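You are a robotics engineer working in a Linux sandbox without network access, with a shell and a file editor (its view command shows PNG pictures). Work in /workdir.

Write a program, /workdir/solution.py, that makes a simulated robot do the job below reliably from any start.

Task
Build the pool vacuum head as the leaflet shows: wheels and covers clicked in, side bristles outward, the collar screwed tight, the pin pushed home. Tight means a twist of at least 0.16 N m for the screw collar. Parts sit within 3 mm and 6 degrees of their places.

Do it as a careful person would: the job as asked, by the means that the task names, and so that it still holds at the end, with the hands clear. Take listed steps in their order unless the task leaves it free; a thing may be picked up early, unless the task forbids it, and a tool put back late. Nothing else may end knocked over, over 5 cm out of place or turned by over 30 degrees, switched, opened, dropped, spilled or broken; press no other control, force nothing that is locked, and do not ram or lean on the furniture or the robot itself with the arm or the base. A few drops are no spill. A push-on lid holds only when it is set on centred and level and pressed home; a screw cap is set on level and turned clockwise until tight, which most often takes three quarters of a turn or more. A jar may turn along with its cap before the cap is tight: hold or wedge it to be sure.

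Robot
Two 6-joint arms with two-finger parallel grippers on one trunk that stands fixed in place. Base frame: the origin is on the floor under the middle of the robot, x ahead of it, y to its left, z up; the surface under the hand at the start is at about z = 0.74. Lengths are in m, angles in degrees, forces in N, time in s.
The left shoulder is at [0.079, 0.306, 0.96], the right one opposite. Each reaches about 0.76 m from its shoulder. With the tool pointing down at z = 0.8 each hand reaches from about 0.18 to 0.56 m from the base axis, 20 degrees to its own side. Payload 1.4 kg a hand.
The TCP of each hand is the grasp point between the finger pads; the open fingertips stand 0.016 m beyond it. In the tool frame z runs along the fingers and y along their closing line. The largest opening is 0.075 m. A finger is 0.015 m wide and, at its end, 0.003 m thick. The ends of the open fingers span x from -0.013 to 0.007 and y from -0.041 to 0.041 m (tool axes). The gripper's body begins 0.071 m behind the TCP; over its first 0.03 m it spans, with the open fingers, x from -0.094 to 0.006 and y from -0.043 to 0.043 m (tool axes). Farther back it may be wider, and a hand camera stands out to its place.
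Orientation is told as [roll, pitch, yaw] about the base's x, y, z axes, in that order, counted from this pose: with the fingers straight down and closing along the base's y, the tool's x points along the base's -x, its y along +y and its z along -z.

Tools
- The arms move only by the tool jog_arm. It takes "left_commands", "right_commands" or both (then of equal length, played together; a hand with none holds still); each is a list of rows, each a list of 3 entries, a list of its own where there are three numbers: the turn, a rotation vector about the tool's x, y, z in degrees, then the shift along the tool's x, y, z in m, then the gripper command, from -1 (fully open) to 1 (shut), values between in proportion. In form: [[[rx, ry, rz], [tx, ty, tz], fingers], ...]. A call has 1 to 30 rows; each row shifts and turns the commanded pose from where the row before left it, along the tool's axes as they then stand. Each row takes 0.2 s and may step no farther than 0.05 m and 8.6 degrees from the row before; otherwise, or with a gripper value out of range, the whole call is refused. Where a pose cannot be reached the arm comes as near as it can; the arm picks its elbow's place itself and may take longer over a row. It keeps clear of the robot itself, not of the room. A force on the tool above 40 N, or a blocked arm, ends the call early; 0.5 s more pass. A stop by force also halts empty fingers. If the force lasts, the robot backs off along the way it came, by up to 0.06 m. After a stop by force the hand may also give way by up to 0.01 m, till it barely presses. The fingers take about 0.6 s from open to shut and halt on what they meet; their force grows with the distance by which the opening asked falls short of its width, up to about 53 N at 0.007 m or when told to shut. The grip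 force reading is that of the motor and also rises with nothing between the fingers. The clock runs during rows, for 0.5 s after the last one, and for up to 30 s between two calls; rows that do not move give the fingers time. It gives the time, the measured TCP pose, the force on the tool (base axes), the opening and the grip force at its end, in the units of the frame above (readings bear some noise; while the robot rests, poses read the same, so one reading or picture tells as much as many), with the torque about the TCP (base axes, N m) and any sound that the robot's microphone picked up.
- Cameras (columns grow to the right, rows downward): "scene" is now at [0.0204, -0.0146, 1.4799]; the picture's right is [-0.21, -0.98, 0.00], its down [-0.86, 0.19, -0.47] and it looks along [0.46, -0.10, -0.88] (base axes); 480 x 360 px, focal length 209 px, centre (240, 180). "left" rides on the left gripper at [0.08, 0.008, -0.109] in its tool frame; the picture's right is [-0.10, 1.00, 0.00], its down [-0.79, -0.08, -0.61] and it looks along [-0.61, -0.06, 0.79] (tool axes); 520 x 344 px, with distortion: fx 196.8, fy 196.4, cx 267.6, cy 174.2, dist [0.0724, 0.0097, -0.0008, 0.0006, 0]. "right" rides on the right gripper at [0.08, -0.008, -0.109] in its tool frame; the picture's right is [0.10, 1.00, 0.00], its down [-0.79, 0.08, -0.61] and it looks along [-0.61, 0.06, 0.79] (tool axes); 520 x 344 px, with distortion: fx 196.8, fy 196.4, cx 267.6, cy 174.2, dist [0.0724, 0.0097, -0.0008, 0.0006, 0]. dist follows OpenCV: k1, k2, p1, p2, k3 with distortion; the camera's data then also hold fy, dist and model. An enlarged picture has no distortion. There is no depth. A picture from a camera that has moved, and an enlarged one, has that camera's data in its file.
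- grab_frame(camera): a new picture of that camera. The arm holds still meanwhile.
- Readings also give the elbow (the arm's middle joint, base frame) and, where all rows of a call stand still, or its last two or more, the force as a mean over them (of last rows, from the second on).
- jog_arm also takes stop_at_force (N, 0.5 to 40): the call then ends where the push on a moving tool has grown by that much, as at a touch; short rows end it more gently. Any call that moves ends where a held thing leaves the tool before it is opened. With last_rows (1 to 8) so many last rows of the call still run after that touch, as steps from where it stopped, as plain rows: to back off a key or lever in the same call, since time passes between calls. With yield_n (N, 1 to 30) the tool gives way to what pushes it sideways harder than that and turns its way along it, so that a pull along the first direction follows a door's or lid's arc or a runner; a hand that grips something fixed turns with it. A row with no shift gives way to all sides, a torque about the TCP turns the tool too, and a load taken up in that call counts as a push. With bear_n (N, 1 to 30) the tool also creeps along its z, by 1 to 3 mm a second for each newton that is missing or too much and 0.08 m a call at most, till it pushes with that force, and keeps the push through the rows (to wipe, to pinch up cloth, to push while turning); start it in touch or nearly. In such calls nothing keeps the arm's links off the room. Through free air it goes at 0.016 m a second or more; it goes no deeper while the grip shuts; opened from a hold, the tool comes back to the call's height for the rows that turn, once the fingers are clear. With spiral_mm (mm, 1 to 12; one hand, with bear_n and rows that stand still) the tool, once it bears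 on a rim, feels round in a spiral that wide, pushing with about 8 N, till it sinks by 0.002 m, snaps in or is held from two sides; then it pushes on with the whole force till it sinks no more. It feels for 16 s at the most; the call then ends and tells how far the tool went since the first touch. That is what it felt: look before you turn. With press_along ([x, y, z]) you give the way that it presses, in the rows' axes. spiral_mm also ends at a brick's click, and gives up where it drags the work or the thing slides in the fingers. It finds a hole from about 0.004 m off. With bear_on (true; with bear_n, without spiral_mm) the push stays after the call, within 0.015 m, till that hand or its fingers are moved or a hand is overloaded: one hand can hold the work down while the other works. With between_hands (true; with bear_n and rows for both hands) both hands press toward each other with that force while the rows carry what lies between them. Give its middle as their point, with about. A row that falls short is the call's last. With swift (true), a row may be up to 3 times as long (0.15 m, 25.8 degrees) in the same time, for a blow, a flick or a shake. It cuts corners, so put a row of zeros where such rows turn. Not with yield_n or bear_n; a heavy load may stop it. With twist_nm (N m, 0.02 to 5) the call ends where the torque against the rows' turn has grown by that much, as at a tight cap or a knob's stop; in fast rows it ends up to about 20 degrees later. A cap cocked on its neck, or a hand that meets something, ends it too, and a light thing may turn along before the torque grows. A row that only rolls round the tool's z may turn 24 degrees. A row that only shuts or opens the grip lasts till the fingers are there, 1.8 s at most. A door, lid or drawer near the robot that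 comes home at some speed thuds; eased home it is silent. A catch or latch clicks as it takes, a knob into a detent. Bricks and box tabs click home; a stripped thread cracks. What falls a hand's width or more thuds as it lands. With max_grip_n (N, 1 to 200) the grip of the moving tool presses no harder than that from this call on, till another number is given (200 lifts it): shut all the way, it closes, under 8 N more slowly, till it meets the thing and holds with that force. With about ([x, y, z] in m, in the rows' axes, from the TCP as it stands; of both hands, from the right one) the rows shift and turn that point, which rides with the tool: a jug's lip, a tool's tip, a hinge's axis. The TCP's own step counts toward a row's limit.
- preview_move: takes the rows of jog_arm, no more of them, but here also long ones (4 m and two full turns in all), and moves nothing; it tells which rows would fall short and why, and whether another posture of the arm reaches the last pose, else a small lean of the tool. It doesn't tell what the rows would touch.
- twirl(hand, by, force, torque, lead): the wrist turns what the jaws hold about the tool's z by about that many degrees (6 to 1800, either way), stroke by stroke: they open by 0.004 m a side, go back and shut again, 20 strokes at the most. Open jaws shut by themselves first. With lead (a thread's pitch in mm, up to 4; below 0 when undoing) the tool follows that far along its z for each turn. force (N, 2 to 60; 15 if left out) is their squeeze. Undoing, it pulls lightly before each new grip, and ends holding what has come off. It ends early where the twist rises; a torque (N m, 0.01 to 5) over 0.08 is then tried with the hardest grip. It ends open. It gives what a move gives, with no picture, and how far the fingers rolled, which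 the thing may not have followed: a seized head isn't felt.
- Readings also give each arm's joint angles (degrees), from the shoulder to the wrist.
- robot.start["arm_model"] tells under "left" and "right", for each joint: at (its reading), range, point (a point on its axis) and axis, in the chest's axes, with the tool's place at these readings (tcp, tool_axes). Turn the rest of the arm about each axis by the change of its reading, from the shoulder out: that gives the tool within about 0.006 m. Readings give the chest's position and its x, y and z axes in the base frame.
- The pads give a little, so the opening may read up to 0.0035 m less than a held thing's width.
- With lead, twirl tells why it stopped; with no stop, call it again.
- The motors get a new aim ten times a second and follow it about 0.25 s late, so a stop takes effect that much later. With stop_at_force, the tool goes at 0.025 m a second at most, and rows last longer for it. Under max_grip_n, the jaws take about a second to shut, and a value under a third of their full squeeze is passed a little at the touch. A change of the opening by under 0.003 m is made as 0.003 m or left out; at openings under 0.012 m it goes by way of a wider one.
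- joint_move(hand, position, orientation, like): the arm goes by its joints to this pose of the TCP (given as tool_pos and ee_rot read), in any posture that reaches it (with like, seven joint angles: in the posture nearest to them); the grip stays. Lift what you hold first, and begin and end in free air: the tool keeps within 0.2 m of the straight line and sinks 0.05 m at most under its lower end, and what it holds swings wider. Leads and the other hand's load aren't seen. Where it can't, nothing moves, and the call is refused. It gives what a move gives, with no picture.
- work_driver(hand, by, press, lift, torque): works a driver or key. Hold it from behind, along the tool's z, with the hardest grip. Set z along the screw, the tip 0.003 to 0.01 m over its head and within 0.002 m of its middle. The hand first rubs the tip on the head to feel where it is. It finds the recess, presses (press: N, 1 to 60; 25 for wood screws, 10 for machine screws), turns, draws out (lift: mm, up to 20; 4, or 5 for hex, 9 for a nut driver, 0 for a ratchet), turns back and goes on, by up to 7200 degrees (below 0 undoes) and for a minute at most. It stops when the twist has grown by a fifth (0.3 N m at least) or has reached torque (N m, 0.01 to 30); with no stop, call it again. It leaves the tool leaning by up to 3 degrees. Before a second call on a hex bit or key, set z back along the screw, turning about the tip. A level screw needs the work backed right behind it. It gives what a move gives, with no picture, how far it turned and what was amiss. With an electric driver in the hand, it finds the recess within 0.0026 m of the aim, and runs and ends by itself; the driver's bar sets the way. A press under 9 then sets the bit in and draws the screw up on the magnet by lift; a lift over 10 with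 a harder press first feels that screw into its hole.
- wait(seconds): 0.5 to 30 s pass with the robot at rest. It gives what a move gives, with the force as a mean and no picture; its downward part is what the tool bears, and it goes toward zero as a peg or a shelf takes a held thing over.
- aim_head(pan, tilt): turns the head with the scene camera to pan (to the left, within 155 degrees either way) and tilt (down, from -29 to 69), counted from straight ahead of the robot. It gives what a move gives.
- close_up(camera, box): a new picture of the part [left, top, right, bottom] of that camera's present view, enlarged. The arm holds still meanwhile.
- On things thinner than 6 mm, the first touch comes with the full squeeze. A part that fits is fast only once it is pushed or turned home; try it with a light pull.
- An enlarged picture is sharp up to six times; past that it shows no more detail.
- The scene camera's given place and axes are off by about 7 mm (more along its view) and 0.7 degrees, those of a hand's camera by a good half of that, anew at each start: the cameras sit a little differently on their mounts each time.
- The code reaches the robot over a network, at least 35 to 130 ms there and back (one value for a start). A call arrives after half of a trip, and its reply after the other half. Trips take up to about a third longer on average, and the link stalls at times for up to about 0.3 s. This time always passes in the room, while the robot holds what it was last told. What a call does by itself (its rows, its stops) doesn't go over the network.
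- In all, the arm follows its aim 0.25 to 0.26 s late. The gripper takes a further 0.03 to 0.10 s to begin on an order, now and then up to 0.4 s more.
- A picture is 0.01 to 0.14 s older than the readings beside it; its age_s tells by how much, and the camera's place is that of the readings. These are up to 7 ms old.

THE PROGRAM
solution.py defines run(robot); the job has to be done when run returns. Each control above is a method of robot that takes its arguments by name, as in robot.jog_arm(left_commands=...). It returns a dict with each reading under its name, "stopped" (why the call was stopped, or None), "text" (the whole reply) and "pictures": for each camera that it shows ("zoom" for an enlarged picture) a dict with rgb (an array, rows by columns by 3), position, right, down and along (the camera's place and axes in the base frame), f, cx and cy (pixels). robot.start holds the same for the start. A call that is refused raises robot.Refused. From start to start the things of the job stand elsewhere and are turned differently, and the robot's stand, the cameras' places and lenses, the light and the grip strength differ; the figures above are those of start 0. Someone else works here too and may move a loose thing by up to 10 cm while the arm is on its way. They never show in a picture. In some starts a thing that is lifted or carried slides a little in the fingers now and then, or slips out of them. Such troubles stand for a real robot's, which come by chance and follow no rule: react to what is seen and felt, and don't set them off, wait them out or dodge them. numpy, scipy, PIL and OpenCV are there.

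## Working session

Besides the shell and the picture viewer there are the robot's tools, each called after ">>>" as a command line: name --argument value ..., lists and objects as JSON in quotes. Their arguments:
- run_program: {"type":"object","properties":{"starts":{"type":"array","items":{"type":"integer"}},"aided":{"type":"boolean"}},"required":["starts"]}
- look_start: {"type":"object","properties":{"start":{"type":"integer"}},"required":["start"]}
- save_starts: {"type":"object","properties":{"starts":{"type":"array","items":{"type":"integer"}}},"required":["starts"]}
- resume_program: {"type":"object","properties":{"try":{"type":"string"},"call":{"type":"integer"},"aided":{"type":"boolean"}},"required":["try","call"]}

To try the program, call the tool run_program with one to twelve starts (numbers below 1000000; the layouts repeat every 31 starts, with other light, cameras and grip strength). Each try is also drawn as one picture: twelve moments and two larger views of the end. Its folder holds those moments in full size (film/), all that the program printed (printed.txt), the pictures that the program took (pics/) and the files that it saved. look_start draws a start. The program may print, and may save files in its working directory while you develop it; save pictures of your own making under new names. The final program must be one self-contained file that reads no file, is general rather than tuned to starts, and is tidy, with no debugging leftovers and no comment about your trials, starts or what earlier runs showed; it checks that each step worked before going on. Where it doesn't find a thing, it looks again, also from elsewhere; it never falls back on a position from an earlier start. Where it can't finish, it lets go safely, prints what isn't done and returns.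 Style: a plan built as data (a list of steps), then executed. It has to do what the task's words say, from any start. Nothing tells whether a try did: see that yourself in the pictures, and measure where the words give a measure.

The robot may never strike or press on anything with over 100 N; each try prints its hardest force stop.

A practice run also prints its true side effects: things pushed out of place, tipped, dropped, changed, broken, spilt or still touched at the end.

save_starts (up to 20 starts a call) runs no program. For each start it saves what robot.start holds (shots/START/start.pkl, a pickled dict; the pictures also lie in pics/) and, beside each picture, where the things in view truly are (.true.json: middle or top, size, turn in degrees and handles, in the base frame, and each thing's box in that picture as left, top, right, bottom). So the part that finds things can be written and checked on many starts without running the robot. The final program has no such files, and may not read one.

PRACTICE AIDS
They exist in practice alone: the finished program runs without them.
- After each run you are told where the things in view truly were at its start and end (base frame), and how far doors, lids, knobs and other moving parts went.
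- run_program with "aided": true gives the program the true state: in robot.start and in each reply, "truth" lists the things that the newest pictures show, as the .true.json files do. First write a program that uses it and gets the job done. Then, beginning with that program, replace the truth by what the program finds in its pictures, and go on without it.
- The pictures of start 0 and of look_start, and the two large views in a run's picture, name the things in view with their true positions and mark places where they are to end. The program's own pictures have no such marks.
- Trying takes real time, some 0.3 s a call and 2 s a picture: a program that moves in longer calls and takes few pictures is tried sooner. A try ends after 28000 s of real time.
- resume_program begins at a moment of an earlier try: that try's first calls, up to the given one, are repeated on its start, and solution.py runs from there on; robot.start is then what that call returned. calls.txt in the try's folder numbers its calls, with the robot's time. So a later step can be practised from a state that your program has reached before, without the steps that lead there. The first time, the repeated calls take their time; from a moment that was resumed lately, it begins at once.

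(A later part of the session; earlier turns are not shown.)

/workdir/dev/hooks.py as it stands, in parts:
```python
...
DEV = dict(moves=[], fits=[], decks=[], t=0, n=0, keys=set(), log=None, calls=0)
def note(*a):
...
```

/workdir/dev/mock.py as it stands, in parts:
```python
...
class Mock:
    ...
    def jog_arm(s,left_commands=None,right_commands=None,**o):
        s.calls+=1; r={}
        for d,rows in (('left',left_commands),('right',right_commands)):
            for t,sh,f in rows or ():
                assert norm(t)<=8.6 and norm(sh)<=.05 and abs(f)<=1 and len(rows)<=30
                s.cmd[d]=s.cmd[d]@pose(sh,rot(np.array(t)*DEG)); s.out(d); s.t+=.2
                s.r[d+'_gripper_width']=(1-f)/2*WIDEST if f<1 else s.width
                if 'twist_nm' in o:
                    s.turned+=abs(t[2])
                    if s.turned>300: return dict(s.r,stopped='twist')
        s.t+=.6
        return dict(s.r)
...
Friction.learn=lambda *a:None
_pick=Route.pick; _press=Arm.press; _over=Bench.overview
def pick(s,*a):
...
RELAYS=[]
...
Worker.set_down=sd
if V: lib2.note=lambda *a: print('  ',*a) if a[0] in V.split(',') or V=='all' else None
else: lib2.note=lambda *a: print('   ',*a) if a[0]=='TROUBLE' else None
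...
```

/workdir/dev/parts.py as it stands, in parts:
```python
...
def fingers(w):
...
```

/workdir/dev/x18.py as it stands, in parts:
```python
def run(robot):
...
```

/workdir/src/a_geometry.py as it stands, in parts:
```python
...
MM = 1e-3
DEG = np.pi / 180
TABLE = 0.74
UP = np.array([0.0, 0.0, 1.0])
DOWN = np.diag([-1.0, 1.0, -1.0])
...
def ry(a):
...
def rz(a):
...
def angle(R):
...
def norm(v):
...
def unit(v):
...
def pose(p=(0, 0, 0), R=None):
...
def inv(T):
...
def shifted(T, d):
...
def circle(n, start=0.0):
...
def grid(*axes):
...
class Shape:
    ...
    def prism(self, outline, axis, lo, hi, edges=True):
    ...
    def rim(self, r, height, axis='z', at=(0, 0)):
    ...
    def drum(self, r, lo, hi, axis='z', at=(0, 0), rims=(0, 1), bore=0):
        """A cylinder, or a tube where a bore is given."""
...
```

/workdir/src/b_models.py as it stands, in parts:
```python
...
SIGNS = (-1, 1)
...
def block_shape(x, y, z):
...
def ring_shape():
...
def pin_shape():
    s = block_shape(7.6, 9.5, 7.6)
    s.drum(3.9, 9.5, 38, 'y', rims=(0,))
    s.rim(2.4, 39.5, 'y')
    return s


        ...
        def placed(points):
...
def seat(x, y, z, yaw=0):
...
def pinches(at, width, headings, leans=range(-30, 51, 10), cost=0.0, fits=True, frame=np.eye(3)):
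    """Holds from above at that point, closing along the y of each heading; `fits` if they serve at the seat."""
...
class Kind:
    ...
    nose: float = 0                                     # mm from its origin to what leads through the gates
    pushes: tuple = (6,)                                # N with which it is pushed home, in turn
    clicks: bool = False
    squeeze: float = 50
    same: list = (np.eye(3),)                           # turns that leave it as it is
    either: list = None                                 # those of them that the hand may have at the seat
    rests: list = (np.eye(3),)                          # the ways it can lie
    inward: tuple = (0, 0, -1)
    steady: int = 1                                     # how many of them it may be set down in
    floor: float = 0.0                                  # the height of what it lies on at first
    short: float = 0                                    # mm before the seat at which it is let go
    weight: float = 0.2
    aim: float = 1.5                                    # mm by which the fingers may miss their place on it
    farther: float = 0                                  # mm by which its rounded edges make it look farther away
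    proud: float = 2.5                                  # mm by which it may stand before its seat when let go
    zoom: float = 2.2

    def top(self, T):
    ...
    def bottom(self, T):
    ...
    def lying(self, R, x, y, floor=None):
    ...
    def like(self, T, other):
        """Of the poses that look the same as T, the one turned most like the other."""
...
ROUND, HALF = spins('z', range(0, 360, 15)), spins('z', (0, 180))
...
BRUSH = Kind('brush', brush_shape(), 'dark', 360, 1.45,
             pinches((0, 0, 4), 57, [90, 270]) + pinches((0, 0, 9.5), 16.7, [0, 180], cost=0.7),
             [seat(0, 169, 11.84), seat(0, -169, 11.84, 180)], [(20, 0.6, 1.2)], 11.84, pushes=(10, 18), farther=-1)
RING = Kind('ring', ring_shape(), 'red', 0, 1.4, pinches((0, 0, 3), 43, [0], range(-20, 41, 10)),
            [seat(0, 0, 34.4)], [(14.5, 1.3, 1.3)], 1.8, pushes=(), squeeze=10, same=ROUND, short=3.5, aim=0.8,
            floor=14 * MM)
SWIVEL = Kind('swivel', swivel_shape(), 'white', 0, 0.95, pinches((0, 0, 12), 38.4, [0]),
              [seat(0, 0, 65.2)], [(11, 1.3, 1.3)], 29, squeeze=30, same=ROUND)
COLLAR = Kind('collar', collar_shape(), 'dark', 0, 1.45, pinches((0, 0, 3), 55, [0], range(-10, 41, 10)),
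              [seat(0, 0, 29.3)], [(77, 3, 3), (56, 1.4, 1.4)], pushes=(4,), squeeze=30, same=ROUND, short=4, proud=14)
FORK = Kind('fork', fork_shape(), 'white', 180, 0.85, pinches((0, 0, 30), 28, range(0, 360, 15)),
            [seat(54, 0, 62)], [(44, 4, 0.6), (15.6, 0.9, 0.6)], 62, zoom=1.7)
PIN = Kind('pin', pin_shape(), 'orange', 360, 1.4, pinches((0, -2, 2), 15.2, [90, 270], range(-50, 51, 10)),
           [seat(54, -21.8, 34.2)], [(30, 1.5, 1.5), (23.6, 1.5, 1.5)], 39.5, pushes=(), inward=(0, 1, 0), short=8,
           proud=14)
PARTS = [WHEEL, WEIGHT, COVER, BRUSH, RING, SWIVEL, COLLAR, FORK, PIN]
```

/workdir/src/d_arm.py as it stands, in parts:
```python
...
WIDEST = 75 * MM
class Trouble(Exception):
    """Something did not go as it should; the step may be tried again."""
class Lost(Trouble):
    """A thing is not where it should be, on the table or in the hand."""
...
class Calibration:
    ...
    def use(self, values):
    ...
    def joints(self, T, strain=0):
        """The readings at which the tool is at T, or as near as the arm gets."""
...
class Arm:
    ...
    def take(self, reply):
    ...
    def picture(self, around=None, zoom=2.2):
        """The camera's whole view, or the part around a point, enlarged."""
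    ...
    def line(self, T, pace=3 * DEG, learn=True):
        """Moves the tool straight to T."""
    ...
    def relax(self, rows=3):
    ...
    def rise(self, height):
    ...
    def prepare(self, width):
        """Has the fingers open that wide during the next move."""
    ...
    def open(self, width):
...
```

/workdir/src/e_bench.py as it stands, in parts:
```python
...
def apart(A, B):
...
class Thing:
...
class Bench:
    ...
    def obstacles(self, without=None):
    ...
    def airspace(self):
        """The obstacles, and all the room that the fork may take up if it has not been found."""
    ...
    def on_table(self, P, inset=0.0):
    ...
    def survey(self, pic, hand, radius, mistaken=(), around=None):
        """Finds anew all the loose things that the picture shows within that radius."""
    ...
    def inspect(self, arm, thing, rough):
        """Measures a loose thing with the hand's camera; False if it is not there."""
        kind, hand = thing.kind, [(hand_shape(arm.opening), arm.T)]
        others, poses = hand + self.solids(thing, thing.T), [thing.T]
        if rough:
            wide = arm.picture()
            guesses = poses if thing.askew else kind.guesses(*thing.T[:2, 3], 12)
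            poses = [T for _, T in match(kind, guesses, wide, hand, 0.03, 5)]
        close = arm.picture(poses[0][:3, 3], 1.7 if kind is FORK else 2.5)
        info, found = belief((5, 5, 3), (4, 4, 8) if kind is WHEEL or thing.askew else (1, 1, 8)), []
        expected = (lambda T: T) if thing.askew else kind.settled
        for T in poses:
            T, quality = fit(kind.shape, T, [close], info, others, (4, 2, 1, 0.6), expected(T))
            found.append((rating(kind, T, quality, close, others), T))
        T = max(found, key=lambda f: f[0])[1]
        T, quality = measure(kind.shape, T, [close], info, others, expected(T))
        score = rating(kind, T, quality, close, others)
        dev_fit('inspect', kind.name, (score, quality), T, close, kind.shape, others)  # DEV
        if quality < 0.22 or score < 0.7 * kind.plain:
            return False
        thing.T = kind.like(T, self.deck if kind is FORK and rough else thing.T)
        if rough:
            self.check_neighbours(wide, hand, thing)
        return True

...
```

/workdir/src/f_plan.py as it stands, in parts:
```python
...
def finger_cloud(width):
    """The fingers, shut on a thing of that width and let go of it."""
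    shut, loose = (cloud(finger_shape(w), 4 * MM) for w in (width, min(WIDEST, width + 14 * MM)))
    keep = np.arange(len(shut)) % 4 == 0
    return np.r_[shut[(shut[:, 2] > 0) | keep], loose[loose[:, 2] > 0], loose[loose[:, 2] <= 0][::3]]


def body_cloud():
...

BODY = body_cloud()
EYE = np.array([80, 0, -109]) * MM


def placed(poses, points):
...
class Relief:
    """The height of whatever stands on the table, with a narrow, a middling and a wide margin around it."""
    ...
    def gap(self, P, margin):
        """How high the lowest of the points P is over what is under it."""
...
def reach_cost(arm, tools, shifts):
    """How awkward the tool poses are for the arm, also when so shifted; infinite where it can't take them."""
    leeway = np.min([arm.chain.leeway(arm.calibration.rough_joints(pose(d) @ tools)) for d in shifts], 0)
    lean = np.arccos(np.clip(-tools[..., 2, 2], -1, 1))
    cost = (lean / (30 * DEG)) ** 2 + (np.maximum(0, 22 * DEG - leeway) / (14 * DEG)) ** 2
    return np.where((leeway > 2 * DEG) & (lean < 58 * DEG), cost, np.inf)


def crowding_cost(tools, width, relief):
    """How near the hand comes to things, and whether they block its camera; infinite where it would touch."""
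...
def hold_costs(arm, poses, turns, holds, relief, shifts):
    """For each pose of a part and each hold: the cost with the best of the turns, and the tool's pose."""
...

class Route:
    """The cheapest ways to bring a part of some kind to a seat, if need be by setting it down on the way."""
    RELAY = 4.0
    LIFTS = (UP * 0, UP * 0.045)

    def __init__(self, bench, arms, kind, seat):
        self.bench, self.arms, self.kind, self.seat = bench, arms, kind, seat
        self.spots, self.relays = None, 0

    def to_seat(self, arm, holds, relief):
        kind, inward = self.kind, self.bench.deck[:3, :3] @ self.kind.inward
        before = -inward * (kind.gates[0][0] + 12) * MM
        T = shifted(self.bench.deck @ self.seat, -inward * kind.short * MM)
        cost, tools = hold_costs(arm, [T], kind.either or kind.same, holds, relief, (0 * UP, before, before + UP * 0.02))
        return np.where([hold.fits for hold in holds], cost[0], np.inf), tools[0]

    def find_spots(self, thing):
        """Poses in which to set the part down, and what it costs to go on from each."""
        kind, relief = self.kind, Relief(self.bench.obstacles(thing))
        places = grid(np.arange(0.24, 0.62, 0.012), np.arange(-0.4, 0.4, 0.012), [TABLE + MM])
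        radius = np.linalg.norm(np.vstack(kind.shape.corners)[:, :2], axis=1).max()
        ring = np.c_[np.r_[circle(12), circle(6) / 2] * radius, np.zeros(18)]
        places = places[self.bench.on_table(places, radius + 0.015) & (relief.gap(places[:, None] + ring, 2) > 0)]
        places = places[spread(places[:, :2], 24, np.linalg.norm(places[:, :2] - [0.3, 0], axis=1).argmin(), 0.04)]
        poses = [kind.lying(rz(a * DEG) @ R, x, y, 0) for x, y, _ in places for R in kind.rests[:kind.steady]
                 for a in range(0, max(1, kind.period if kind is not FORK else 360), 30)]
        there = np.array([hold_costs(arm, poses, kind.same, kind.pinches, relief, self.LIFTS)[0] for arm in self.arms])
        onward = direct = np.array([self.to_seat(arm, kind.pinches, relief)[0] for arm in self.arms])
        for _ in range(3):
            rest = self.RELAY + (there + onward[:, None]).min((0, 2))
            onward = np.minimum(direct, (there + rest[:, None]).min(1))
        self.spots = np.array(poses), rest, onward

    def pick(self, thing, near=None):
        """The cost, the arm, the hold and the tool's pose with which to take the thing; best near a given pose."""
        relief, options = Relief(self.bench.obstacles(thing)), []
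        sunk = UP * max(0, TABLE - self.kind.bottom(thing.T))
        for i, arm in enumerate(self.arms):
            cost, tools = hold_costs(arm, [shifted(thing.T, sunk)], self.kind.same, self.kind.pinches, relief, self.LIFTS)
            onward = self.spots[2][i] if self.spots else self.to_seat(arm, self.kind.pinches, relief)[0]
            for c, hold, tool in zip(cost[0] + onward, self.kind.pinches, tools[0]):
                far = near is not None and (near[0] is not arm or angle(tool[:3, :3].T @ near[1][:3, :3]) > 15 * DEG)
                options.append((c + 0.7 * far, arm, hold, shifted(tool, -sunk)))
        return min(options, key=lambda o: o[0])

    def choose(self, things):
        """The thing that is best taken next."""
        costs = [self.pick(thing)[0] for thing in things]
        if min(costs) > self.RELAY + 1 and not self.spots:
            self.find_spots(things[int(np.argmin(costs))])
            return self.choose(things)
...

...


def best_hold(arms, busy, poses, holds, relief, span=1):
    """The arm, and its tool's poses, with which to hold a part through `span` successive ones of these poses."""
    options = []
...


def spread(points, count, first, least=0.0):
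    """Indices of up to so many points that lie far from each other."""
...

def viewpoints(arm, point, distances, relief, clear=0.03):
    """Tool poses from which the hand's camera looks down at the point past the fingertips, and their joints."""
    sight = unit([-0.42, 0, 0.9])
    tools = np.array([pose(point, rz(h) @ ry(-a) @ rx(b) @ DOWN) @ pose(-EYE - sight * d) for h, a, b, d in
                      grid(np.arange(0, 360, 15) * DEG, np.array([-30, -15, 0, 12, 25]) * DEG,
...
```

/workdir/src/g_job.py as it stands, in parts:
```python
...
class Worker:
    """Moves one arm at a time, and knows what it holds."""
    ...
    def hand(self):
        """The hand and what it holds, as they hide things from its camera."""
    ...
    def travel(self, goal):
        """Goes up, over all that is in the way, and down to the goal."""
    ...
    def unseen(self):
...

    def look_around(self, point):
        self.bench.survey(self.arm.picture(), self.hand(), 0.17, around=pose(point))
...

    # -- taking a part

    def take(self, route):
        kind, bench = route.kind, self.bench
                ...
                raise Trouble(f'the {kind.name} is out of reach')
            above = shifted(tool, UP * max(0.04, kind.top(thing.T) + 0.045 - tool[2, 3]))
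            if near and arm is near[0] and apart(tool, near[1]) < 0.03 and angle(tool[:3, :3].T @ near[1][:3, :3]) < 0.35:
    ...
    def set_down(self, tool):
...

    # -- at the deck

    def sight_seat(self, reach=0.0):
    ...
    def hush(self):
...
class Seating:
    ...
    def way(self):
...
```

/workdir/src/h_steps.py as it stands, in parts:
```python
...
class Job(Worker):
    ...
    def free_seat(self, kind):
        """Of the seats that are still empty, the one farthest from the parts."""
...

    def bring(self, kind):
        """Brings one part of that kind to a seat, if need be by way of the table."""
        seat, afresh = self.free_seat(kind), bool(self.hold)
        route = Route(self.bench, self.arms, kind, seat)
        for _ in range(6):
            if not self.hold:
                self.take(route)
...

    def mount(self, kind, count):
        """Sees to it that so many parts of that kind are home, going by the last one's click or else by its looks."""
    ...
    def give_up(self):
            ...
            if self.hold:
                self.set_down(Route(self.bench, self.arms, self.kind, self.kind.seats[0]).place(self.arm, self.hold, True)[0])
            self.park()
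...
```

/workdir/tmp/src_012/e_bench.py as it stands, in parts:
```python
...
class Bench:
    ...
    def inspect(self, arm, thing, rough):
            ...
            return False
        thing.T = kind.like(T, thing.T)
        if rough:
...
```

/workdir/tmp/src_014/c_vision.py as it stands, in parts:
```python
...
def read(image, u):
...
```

```bash
cd /workdir; cp -r src tmp/src_017; python - <<'E'
import re
def sub(f,a,b,n=1):
    s=open(f).read(); assert s.count(a)>=1,(f,a); assert n==0 or s.count(a)==n,(f,a,s.count(a)); open(f,'w').write(s.replace(a,b))
m='src/b_models.py'
sub(m,"""    s = block_shape(7.6, 9.5, 7.6)
    s.drum(3.9, 9.5, 38, 'y', rims=(0,))
    s.rim(2.4, 39.5, 'y')""","""    s = block_shape(7.8, 9.7, 7.8)
    s.drum(3.95, 9.7, 38, 'y')
    s.prism(circle(16) * 2.4, 'y', 38, 39.5, False)
    s.rim(2.4, 39.5, 'y')""")
sub(m,"""RING = Kind('ring', ring_shape(), 'red', 0, 1.4, pinches((0, 0, 3), 43, [0], range(-20, 41, 10)),
            [seat(0, 0, 34.4)], [(14.5, 1.3, 1.3)], 1.8, pushes=(), squeeze=10, same=ROUND, short=3.5, aim=0.8,
            floor=14 * MM)""","""RING = Kind('ring', ring_shape(), 'red', 0, 1.4,
            pinches((0, 0, 3), 43, [0], range(-20, 41, 10)) + pinches((0, 0, 4.8), 43, [0], range(-10, 11, 10), 2),
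            [seat(0, 0, 36)], [(12.9, 1.3, 1.3)], 1.8, pushes=(), squeeze=10, same=ROUND, short=2, aim=0.8, proud=4,
            floor=14 * MM)""")
sub(m,"[seat(0, 0, 65.2)], [(11, 1.3, 1.3)], 29, squeeze=30, same=ROUND)","[seat(0, 0, 67.8)], [(8.4, 1.3, 1.3)], 29, squeeze=30, same=ROUND)")
sub(m,"[seat(0, 0, 29.3)], [(77, 3, 3), (56, 1.4, 1.4)], pushes=(4,), squeeze=30, same=ROUND, short=4, proud=14)",
      "[seat(0, 0, 35.2)], [(73.5, 3, 3), (50, 1.4, 1.4)], pushes=(4,), squeeze=30, same=ROUND, short=8, proud=11)")
sub(m,"""PIN = Kind('pin', pin_shape(), 'orange', 360, 1.4, pinches((0, -2, 2), 15.2, [90, 270], range(-50, 51, 10)),
           [seat(54, -21.8, 34.2)], [(30, 1.5, 1.5), (23.6, 1.5, 1.5)], 39.5, pushes=(), inward=(0, 1, 0), short=8,
           proud=14)""","""PIN = Kind('pin', pin_shape(), 'orange', 360, 1.4,
           pinches((0, -2, 2), 15.6, [90], range(-50, 51, 10)) + pinches((0, -2, 2), 15.6, [270], range(-50, 51, 10)),
           [seat(54, -21.8, 34.2)], [(30, 1.5, 1.5)], 39.5, pushes=(), inward=(0, 1, 0), short=6, proud=16)""")
sub(m,"    steady: int = 1                                     # how many of them it may be set down in\n","")
f='src/f_plan.py'
sub(f,"for w in (width, min(WIDEST, width + 14 * MM)))","for w in (width + 3 * MM, min(WIDEST, width + 14 * MM)))")
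sub(f,"""BODY = body_cloud()
""","""BODY = body_cloud()
GUARDS = np.array([(x, y * c, z, r) for c in SIGNS for x, y, z, r in (      # balls that the robot keeps off its stand
    (-3, 35, -5, 36), (-3, 50, -49, 35), (77, 5, -128, 41), (-82, 46, -60, 40))]) * MM
""")
sub(f,"""    cost = (lean / (30 * DEG)) ** 2 + (np.maximum(0, 22 * DEG - leeway) / (14 * DEG)) ** 2
    return np.where((leeway > 2 * DEG) & (lean < 58 * DEG), cost, np.inf)""","""    x, z = np.moveaxis(np.maximum(placed(tools, GUARDS[:, :3])[..., ::2] - STAND_EDGE, 0), -1, 0)
    room = (np.hypot(x, z) - GUARDS[:, 3]).min(-1)
    cost = ((lean / (30 * DEG)) ** 2 + (np.maximum(0, 22 * DEG - leeway) / (14 * DEG)) ** 2
            + (np.maximum(0, 50 * MM - room) / (20 * MM)) ** 2)
    return np.where((leeway > 2 * DEG) & (lean < 58 * DEG) & (room > 12 * MM), cost, np.inf)""")
sub(f,"EYE = np.array","STAND_EDGE = np.array([0.143, 0.85])\nEYE = np.array")
s=open(f).read(); a=s.index('class Route:'); b=s.index('def best_hold')
s=s[:a]+'''class Route:
    """The cheapest ways to bring a part of some kind to a seat, if need be by setting it down on the way.
    With `clear_of` it has to be set down, and well away from that pose."""
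    RELAY = 4.0
    LIFTS = (UP * 0, UP * 0.045)

    def __init__(self, bench, arms, kind, seat, clear_of=None):
        self.bench, self.arms, self.kind, self.seat, self.clear_of = bench, arms, kind, seat, clear_of
        self.spots, self.relays = None, 0

    def to_seat(self, arm, holds, relief, hover=True):
        kind, inward = self.kind, self.bench.deck[:3, :3] @ self.kind.inward
        before = -inward * (kind.gates[0][0] + 12) * MM
        T = shifted(self.bench.deck @ self.seat, -inward * kind.short * MM)
        shifts = (0 * UP, before, before + UP * 0.02) if hover else [0 * UP]
        cost, tools = hold_costs(arm, [T], kind.either or kind.same, holds, relief, shifts)
        return np.where([hold.fits for hold in holds], cost[0], np.inf), tools[0]

    def places(self, relief):
        """Free places on the table; for a part that is put aside, also far from the deck."""
        places = grid(np.arange(0.24, 0.62, 0.012), np.arange(-0.6, 0.6, 0.012), [TABLE + MM])
        radius = np.linalg.norm(np.vstack(self.kind.shape.corners)[:, :2], axis=1).max()
        ring = np.c_[np.r_[circle(12), circle(6) / 2] * radius, np.zeros(18)]
        free = self.bench.on_table(places, radius + 0.015) & (relief.gap(places[:, None] + ring, 2) > 0)
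        if self.clear_of is None:
            free &= abs(places[:, 1]) < 0.42
        else:
            free &= np.linalg.norm(places - self.clear_of[:3, 3], axis=1) > 0.24
        places = places[free]
        return places[spread(places[:, :2], 28, np.linalg.norm(places[:, :2] - [0.3, 0], axis=1).argmin(), 0.04)]

    def find_spots(self, thing):
        """Poses in which to set the part down, and what it costs to go on from each."""
        kind, relief = self.kind, Relief(self.bench.obstacles(thing))
        lies = [(kind.lying(rz(a * DEG) @ R, x, y, 0), self.RELAY + 4 * i) for x, y, _ in self.places(relief)
                for i, R in enumerate(kind.rests) for a in range(0, max(1, 360 if i else kind.period), 30)]
        poses, tolls = (np.array(x) for x in zip(*lies))
        there = np.array([hold_costs(arm, poses, kind.same, kind.pinches, relief, self.LIFTS)[0] for arm in self.arms])
        onward = direct = np.array([self.to_seat(arm, kind.pinches, relief)[0] for arm in self.arms])
        for _ in range(3):
            rest = tolls + (there + onward[:, None]).min((0, 2))
            onward = np.minimum(direct, (there + rest[:, None]).min(1))
        if self.clear_of is not None:
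            others = [t.T for t in self.bench.loose if t is not thing] + [self.bench.deck @ S for S in BRUSH.seats]
            rest = np.minimum(rest, 20) / 4 + [(0.25 / min(apart(T, other) for other in others)) ** 2 for T in poses]
            onward = (there + rest[:, None]).min(1)
        self.spots = poses, rest, onward

    def options(self, thing):
        """Every way to take the thing: its cost, the arm, the hold and the tool's pose."""
        kind, relief = self.kind, Relief(self.bench.obstacles(thing))
        sunk = UP * max(0, TABLE - kind.bottom(thing.T))
        for i, arm in enumerate(self.arms):
            cost, tools = hold_costs(arm, [shifted(thing.T, sunk)], kind.same, kind.pinches, relief, self.LIFTS)
            onward = self.spots[2][i] if self.spots else self.to_seat(arm, kind.pinches, relief)[0]
            for c, hold, tool in zip(cost[0] + onward, kind.pinches, tools[0]):
                yield c, arm, hold, shifted(tool, -sunk)

    def pick(self, thing, near=None):
        """The best way to take the thing; one near a given arm and pose is preferred."""
        def rank(option):
            cost, arm, _, tool = option
            return cost + 0.7 * (near is not None and (near[0] is not arm or angle((inv(tool) @ near[1])[:3, :3]) > 0.26))
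        best = min(self.options(thing), key=rank)
        if not self.spots and (best[0] > self.RELAY + 1 or self.clear_of is not None):
            self.find_spots(thing)
            best = min(self.options(thing), key=rank)
        return best

    def choose(self, things):
        """The thing that is best taken next."""
        things = sorted(things, key=lambda thing: min(option[0] for option in self.options(thing)))
        if self.pick(things[0])[0] > self.RELAY + 1:
            things.sort(key=lambda thing: self.pick(thing)[0])
        return things[0]

    def place(self, arm, hold, afresh=False):
        """Where to take a part that is so held: the tool's pose there, and whether that is at the seat."""
        relief = Relief(self.bench.obstacles())
        (cost,), (tool,) = self.to_seat(arm, [hold], relief)
        if not np.isfinite(cost):
            (cost,), (tool,) = self.to_seat(arm, [hold], relief, hover=False)
            cost += 3
        cost += 100 * afresh
        if cost > self.RELAY + 2 + 2 * self.relays:
            if not self.spots:
                self.find_spots(None)
            poses, rest, _ = self.spots
            costs, tools = hold_costs(arm, poses, self.kind.same, [hold], relief, self.LIFTS)
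            costs = costs[:, 0] + np.minimum(rest, 50) + 2 * np.linalg.norm(poses[:, :2, 3] - arm.T[:2, 3], axis=1)
            if costs.min() < cost:
                self.relays += 1
                return tools[costs.argmin(), 0], False
        if not np.isfinite(cost):
            raise Trouble('there is no place within reach for it')
        return tool, True


'''+s[b:]
open(f,'w').write(s)
E
grep -n "steady" src/*.py
```

```text
src/d_arm.py:280:        """Turns joints by small angles. A steady pull would make them jump, so they get a short kick."""
```

```bash
cd /workdir; cat > tools/ed.py <<'E'
def sub(f,a,b,n=1):
    s=open(f).read(); assert s.count(a)>=1,(f,a); assert n==0 or s.count(a)==n,(f,a,s.count(a)); open(f,'w').write(s.replace(a,b))
def between(f,a,b,new):
    s=open(f).read(); i=s.index(a); j=s.index(b,i+1) if b else len(s); open(f,'w').write(s[:i]+new+s[j:])
A,B,C,D,E,F,G,H=['/workdir/src/'+n+'.py' for n in 'a_geometry b_models c_vision d_arm e_bench f_plan g_job h_steps'.split()]
E
cd tools; python - <<'E'
from ed import *
sub(B,"""pinches((0, 0, 30), 28, range(0, 360, 15)),
            [seat(54, 0, 62)], [(44, 4, 0.6), (15.6, 0.9, 0.6)], 62, zoom=1.7)""","""pinches((0, 0, 30), 28, range(0, 180, 15)),
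            [seat(54, 0, 62)], [(44, 4, 0.6), (15.6, 2.5, 4)], 62, same=HALF, zoom=1.7)""")
sub(E,"kind.like(T, self.deck if kind is FORK and rough else thing.T)","kind.like(T, thing.T)")
between(G,"    def look_around(self, point):","    # -- taking a part",'''    def go_to_view(self, point, distances=(0.28, 0.34)):
        """Brings a hand's camera to where it looks down at that point of the table; False if neither gets there."""
        point, relief, options = np.r_[point[:2], TABLE], Relief(self.bench.airspace()), []
        for arm in [self.arm] if self.hold else self.arms:
            tools = viewpoints(arm, point, distances, relief)[0]
            costs = 8 * (1 + tools[:, 2, :3] @ SIGHT) + reach_cost(arm, tools, [0 * UP]) / 2 + (arm is not self.arm)
            options += [(cost, arm, tool) for cost, tool in zip(costs, tools) if np.isfinite(cost)]
        if options:
            _, arm, tool = min(options, key=lambda o: o[0])
            self.use(arm)
            self.travel(tool)
        return bool(options)

    def sweep(self):
        """Looks over the table with the hands' cameras till all parts are found, first behind the tall things."""
        bench = self.bench
        eye = np.array(self.robot.start['pictures']['scene']['position'])
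        shadows = [t.T[:3, 3] + 0.07 * unit((t.T[:3, 3] - eye) * [1, 1, 0]) for t in bench.loose if t.kind is FORK]
        places = [bench.middle + [x, y, 0] for x, y in (
            (0.17, -0.2), (0.17, -0.42), (-0.08, -0.48), (-0.08, -0.26), (0.17, 0.0),
            (0.17, 0.2), (0.17, 0.42), (-0.08, 0.48), (-0.08, 0.26), (-0.12, 0.0))]
        for point in shadows + places:
            if self.unseen() and self.go_to_view(point):
                bench.survey(self.arm.picture(), self.hand(), 0.17, around=pose(point))
                note('sweep', point, [k.name for k in self.unseen()])  # DEV

''')
between(G,"    def take(self, route):","            above = shifted",'''    def take(self, route, thing):
        kind, bench, near = route.kind, self.bench, None
        for _ in range(4):
            cost, arm, hold, tool = route.pick(thing, near)
            if not np.isfinite(cost):
                raise Trouble(f'the {kind.name} is out of reach')
''')
sub(G,"""    # -- at the deck
""",'''    def put_aside(self, thing, clear_of):
        route = Route(self.bench, self.arms, thing.kind, thing.kind.seats[0], clear_of)
        self.take(route, thing)
        self.set_down(route.place(self.arm, self.hold, afresh=True)[0])

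    def draw_nearer(self, thing):
        """Draws a part that lies far out over the table with the tips of the shut fingers."""
        arm, tool, pull = best_pull(self.arms, thing, Relief(self.bench.obstacles(thing)))
        note('pull', arm.side, thing.T[:3, 3] * 1e3, tool[:3, 3] * 1e3, pull * 1e3, arm.calibration.joints(tool) / DEG)  # DEV
        self.use(arm)
        arm.prepare(0)
        self.travel(shifted(tool, UP * 0.025))
        arm.line(tool, learn=False)
        try:
            arm.load = -3.0
            arm.line(shifted(tool, pull), 2 * DEG, learn=False)
        finally:
            arm.load = 0.0
        arm.relax()
        arm.rise(0.04)
        self.bench.loose.remove(thing)
        self.survey()
        self.sweep()

    def make_room(self, route, thing):
        """For a part that neither hand gets at: puts aside what is in the way, or else draws the part nearer."""
        bench = self.bench
        if self.go_to_view(thing.T[:3, 3], (0.2, 0.26, 0.32)):
            self.inspect(thing, True)
        if np.isfinite(route.pick(thing)[0]):
            return
        for other in sorted(bench.loose, key=lambda t: apart(t.T, thing.T)):
            if other is not thing and other.kind in PARTS and (other.kind is FORK or apart(other.T, thing.T) < 0.17):
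                bench.loose.remove(other)
                cost = Route(bench, self.arms, route.kind, route.seat).pick(thing)[0]
                bench.loose.append(other)
                if np.isfinite(cost):
                    return self.put_aside(other, thing.T)
        self.draw_nearer(thing)

    # -- at the deck
''')
sub(F,"    sight = unit([-0.42, 0, 0.9])\n","")
sub(F,"pose(-EYE - sight * d)","pose(-EYE - SIGHT * d)")
sub(F,"EYE = np.array([80, 0, -109]) * MM\n","EYE, SIGHT = np.array([80, 0, -109]) * MM, unit([-0.42, 0, 0.9])\n")
sub(F,"def spread(points",'''def best_pull(arms, thing, relief):
    """The arm, the tool's pose with the fingertips on or just behind a part, and the way to draw it from there."""
    kind, options = thing.kind, []
    top, half = np.r_[thing.T[:2, 3], kind.top(thing.T) - MM], abs(kind.shape.corners[0]).max(0)
    for arm in arms:
        x, y, _ = top - arm.chain.root
        heading = rz(np.arctan2(y, x))
        turns = [heading @ ry(-a) @ rz(h) @ DOWN for a, h in grid(np.arange(20, 58, 6), [-90, -45, 0, 45, 90]) * DEG]
        for aside in (0, -25, 25, -45, 45):
            out = heading @ rz(aside * DEG)[:, 0]
            track = top - np.outer(np.linspace(0, 0.08, 9), out)
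            if relief.gap(track * [1, 1, 0] + UP * (TABLE + MM), 2) < 0:
                continue
            for beyond in np.linspace(0, (half / np.maximum(abs(out @ thing.T[:3, :3]), 1e-6)).min() + 8 * MM, 6):
                tools = np.array([pose(top + out * beyond, R) @ pose([0, 0, -16 * MM]) for R in turns])
                cost = reach_cost(arm, tools, (0 * UP, 0.025 * UP, -0.07 * out)) / 4 + abs(aside) / 45 - beyond / 0.01
                cost += sum(crowding_cost(pose(UP * 5 * MM - out * d) @ tools, 0, relief) for d in (0, 0.035, 0.07)) / 3
                options.append((cost.min(), arm, tools[cost.argmin()], -0.07 * out))
    cost, *best = min(options, key=lambda o: o[0], default=[np.inf])
    if not np.isfinite(cost):
        raise Trouble(f'the {kind.name} is out of reach')
    return best


def spread(points''')
between(H,"    def bring(self, kind):","    def mount(",'''    def fetch(self, kind, seat):
        """Takes one of the loose parts of that kind, and gives its route."""
        for _ in range(4):
            route, things = Route(self.bench, self.arms, kind, seat), [t for t in self.bench.loose if t.kind is kind]
            if not things:
                raise Lost(f'no {kind.name} is in sight')
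            thing = route.choose(things)
            if np.isfinite(route.pick(thing)[0]):
                self.take(route, thing)
                return route
            self.make_room(route, thing)
        raise Trouble(f'the {kind.name} is out of reach')

    def bring(self, kind):
        """Brings one part of that kind to a seat, if need be by way of the table."""
        seat, afresh = self.free_seat(kind), bool(self.hold)
        if self.hold and self.kind is not kind:
            self.put_down()
        route = Route(self.bench, self.arms, kind, seat) if self.hold else self.fetch(kind, seat)
        for _ in range(6):
            tool, at_seat = route.place(self.arm, self.hold, afresh)
            note('place', at_seat, tool[:3, 3] * 1e3, 'q', self.arm.calibration.joints(tool) / DEG)  # DEV
            if at_seat:
                self.hush()
                return SEATINGS.get(kind, Seating)(self, seat, tool).run()
            self.set_down(tool)
            self.take(route, self.bench.loose[-1])
            afresh = False
        raise Trouble(f'the {kind.name} could not be brought to its seat')

''')
sub(H,"""        seat, afresh = self.free_seat(kind), bool(self.hold)
        if self.hold and self.kind is not kind:
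            self.put_down()
""","""        if self.hold and self.kind is not kind:
            self.put_down()
        seat, afresh = self.free_seat(kind), bool(self.hold)
""")
sub(H,"                self.set_down(Route(self.bench, self.arms, self.kind, self.kind.seats[0]).place(self.arm, self.hold, True)[0])","                self.put_down()")
sub(G,"    def put_aside(self","""    def put_down(self):
        route = Route(self.bench, self.arms, self.kind, self.kind.seats[0])
        self.set_down(route.place(self.arm, self.hold, afresh=True)[0])

    def put_aside(self""")
open(G,'a').write('''

SEATINGS = {}
''')
E
cd ../dev; export OMP_NUM_THREADS=1; python - <<'E'
s=open('mock.py').read()
s=s.replace("""if V: lib2.note""","""_dn=Worker.draw_nearer
def dn(s,t):
    pull=best_pull(s.arms,t,Relief(s.bench.obstacles(t)))[2]; RELAYS.append('PULL-'+t.kind.name); sv=s.survey
    s.survey=lambda: s.bench.loose.append(Thing(t.kind,shifted(t.T,pull*.8))); _dn(s,t); del s.survey
Worker.draw_nearer=dn
_pa=Worker.put_aside
def pa(s,t,c): _pa(s,t,c); RELAYS.append('ASIDE(%d,%d)'%tuple(s.bench.loose[-1].T[:2,3]*1e3))
Worker.put_aside=pa
if V: lib2.note""")
s=s.replace("s.r[d+'_gripper_width']=(1-f)/2*WIDEST if f<1 else s.width","s.r[d+'_gripper_width']=(1-f)/2*WIDEST if f<1 else s.width")
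s=s.replace("_pick=Route.pick;","_pick=Route.pick; _take=Worker.take;")
open('mock.py','w').write(s)
E
(timeout 500 python mock.py 36 39 41 > ../tmp/o1.txt 2>&1 &) ; timeout 500 python mock.py 47 48 50 > ../tmp/o2.txt 2>&1; sleep 15; cat ../tmp/o1.txt ../tmp/o2.txt | uniq | cut -c1-200
```

```text
36 missing [] 36 calls 509 time 1327 cpu 32 relays brush fork ASIDE(265,107) brush
39 missing [] 39 calls 500 time 1298 cpu 29 relays PULL-weight cover brush pin
41 missing [] 41 calls 540 time 1391 cpu 53 relays wheel wheel wheel weight PULL-cover brush pin
47 missing [] 47 calls 470 time 1240 cpu 29 relays brush PULL-pin
48 missing [] 48 calls 466 time 1206 cpu 34 relays wheel
50 missing [] 50 calls 534 time 1404 cpu 49 relays wheel wheel weight fork ASIDE(312,-599) PULL-pin PULL-pin
```

```bash
cd /workdir && ls && wc -l src/*.py && cat tools/build.py && cat tools/ed.py && cat src/a_geometry.py
```

```text
dev
pics
runs
shots
solution.py
src
start0
tmp
tools
   186 src/a_geometry.py
   277 src/b_models.py
   305 src/c_vision.py
   334 src/d_arm.py
   189 src/e_bench.py
   274 src/f_plan.py
   467 src/g_job.py
   172 src/h_steps.py
  2204 total
"""build.py [main file] [state.pkl]: development build; build.py final: the clean one."""
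import sys,glob,os,base64,re
os.chdir('/workdir')
src=''.join(open(f).read() for f in sorted(glob.glob('src/*.py')))
if sys.argv[1]=='final':
    src=''.join(l for l in src.splitlines(True) if not l.rstrip().endswith('# DEV'))
else:
    src+=open('dev/hooks.py').read()
    if len(sys.argv)>2: src+='STATE = pickle.loads(__import__("base64").b64decode(%r))\n'%base64.b64encode(open(sys.argv[2],'rb').read())
    src+=open(sys.argv[1]).read()
open('solution.py','w').write(src); compile(src,'solution.py','exec'); print(len(src.splitlines()),'lines')
def sub(f,a,b,n=1):
    s=open(f).read(); assert s.count(a)>=1,(f,a); assert n==0 or s.count(a)==n,(f,a,s.count(a)); open(f,'w').write(s.replace(a,b))
def between(f,a,b,new):
    s=open(f).read(); i=s.index(a); j=s.index(b,i+1) if b else len(s); open(f,'w').write(s[:i]+new+s[j:])
A,B,C,D,E,F,G,H=['/workdir/src/'+n+'.py' for n in 'a_geometry b_models c_vision d_arm e_bench f_plan g_job h_steps'.split()]
from contextlib import suppress
from dataclasses import dataclass, replace
from functools import lru_cache

import cv2
import numpy as np
from scipy.optimize import least_squares
from scipy.spatial import ConvexHull
from scipy.spatial.transform import Rotation
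from scipy.special import ndtr

MM = 1e-3
DEG = np.pi / 180
TABLE = 0.74
UP = np.array([0.0, 0.0, 1.0])
DOWN = np.diag([-1.0, 1.0, -1.0])


# ---------------------------------------------------------------- geometry

def rot(v):
    """The rotation matrix of a rotation vector."""
    a = np.sqrt(v[0] ** 2 + v[1] ** 2 + v[2] ** 2) + 1e-12
    K = np.array([[0, -v[2], v[1]], [v[2], 0, -v[0]], [-v[1], v[0], 0]]) / a
    return np.eye(3) + np.sin(a) * K + (1 - np.cos(a)) * K @ K


def rx(a):
    return rot((a, 0, 0))


def ry(a):
    return rot((0, a, 0))


def rz(a):
    return rot((0, 0, a))


def rotvec(R):
    return Rotation.from_matrix(R).as_rotvec()


def angle(R):
    return np.arccos(np.clip((np.trace(R) - 1) / 2, -1, 1))


def turn_onto(a, b):
    """The least rotation that takes direction a to direction b."""
    v = np.cross(a, b)
    return rot(unit(v) * np.arctan2(norm(v), np.dot(a, b)))


def norm(v):
    return float(np.linalg.norm(v))


def unit(v):
    return np.asarray(v) / (norm(v) + 1e-12)


def pose(p=(0, 0, 0), R=None):
    T = np.eye(4)
    T[:3, 3] = p
    if R is not None:
        T[:3, :3] = R
    return T


def inv(T):
    return pose(-T[:3, :3].T @ T[:3, 3], T[:3, :3].T)


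def shifted(T, d):
    return pose(T[:3, 3] + d, T[:3, :3])


def turned(T, R):
    """The pose T turned about its own origin by R, given in the outer frame."""
    return pose(T[:3, 3], R @ T[:3, :3])


def apply(T, P):
    return P @ T[:3, :3].T + T[:3, 3]


def offset(A, B):
    """Shift and turn, in the outer frame, that take pose A to pose B."""
    return np.r_[B[:3, 3] - A[:3, 3], rotvec(B[:3, :3] @ A[:3, :3].T)]


def moved(T, x):
    return pose(T[:3, 3] + x[:3], rot(x[3:]) @ T[:3, :3])


def circle(n, start=0.0):
    a = (np.arange(n) + start) * 2 * np.pi / n
    return np.c_[np.cos(a), np.sin(a)]


def grid(*axes):
    return np.stack(np.meshgrid(*axes, indexing='ij'), -1).reshape(-1, len(axes))


AXES = {'z': np.eye(3), 'x': np.eye(3)[[2, 0, 1]], 'y': np.eye(3)[[1, 2, 0]]}


class Shape:
    """Convex solids, which hide what is behind them, and the edges that a picture shows. Built in mm."""

    def __init__(self):
        self.corners, self.planes, self.lines, self.rims, self.barrels = [], [], [], [], []

    def solid(self, points):
        points = np.array(points, float) * MM
        planes = ConvexHull(points).equations
        self.corners.append(points)
        self.planes.append(planes[np.unique(planes.round(6), axis=0, return_index=True)[1]].astype(np.float32))

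    def path(self, points):
        points = np.array(points, float) * MM
        self.lines += zip(points, points[1:])

    def loop(self, points):
        self.path([*points, points[0]])

    def prism(self, outline, axis, lo, hi, edges=True):
        a, b = (np.array([[u, v, w] for u, v in outline], float) @ AXES[axis].T for w in (lo, hi))
        self.solid(np.r_[a, b])
        if edges:
            self.loop(a)
            self.loop(b)
            self.lines += zip(a * MM, b * MM)

    def box(self, x, y, z, edges=True):
        self.prism([(x[0], y[0]), (x[1], y[0]), (x[1], y[1]), (x[0], y[1])], 'z', *z, edges)

    def rim(self, r, height, axis='z', at=(0, 0)):
        self.rims.append((AXES[axis], np.array([*at, height]) * MM, r * MM))

    def drum(self, r, lo, hi, axis='z', at=(0, 0), rims=(0, 1), bore=0):
        """A cylinder, or a tube where a bore is given."""
        ring = circle(16)
        if bore:
            for a, b in zip(ring, np.roll(ring, 1, 0)):
                self.prism(np.array([a * r, b * r, b * bore * 1.02, a * bore * 1.02]) + at, axis, lo, hi, False)
        else:
            self.prism(ring * r + at, axis, lo, hi, False)
        for i in rims:
            self.rim(r, (lo, hi)[i], axis, at)
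        self.barrels.append((AXES[axis], np.array(at) * MM, r * MM, lo * MM, hi * MM))

    def samples(self, eye, gap):
        """Points on the edges and on the outlines of round sides as seen from eye, and their tangents."""
        lines, points, tangents = list(self.lines), [], []
        for A, at, r, lo, hi in self.barrels:
            e = (eye @ A)[:2] - at
            for side in (-1, 1):
                a = np.arctan2(e[1], e[0]) + side * np.arccos(r / max(norm(e), r * 1.001))
                c = at + r * np.array([np.cos(a), np.sin(a)])
                lines.append((A @ [*c, lo], A @ [*c, hi]))
        a, b = np.array(lines).transpose(1, 0, 2)
        length = np.linalg.norm(b - a, axis=1)
        n = np.floor(length / gap + 0.37).astype(int)
        i = np.repeat(np.arange(len(n)), n)
        t = (np.arange(n.sum()) - np.repeat(np.cumsum(n) - n, n) + 0.5) / n[i]
        points.append(a[i] + t[:, None] * (b - a)[i])
        tangents.append((b - a)[i] / length[i, None])
        for A, centre, r in self.rims:
            c = circle(max(6, int(2 * np.pi * r / gap)), 0.3)
            points.append((centre + r * c @ np.eye(3)[:2]) @ A.T)
            tangents.append(c @ [[0, 1, 0], [-1, 0, 0]] @ A.T)
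        return np.vstack(points), np.vstack(tangents)

    def hides(self, P, eye, grow=-0.12 * MM):
        """Which of the points P a solid, grown by so much, hides from eye."""
        if not len(P) or not self.planes:
            return np.zeros(len(P), bool)
        E = np.vstack(self.planes) - np.float32([0, 0, 0, grow])
        first = np.cumsum([0] + [len(e) for e in self.planes[:-1]])
        a = E[:, :3] @ P.T.astype(np.float32) + E[:, 3:]
        b = (E[:, :3] @ eye.astype(np.float32) + E[:, 3])[:, None]
        t = a / np.where(a == b, np.float32(1e-9), a - b)
        enter = np.maximum.reduceat(np.where(a > 0, np.where(b > 0, 9, t), 0), first)
        leave = np.minimum.reduceat(np.where(b > 0, t, 1), first)
        return (enter < leave).any(0)
```

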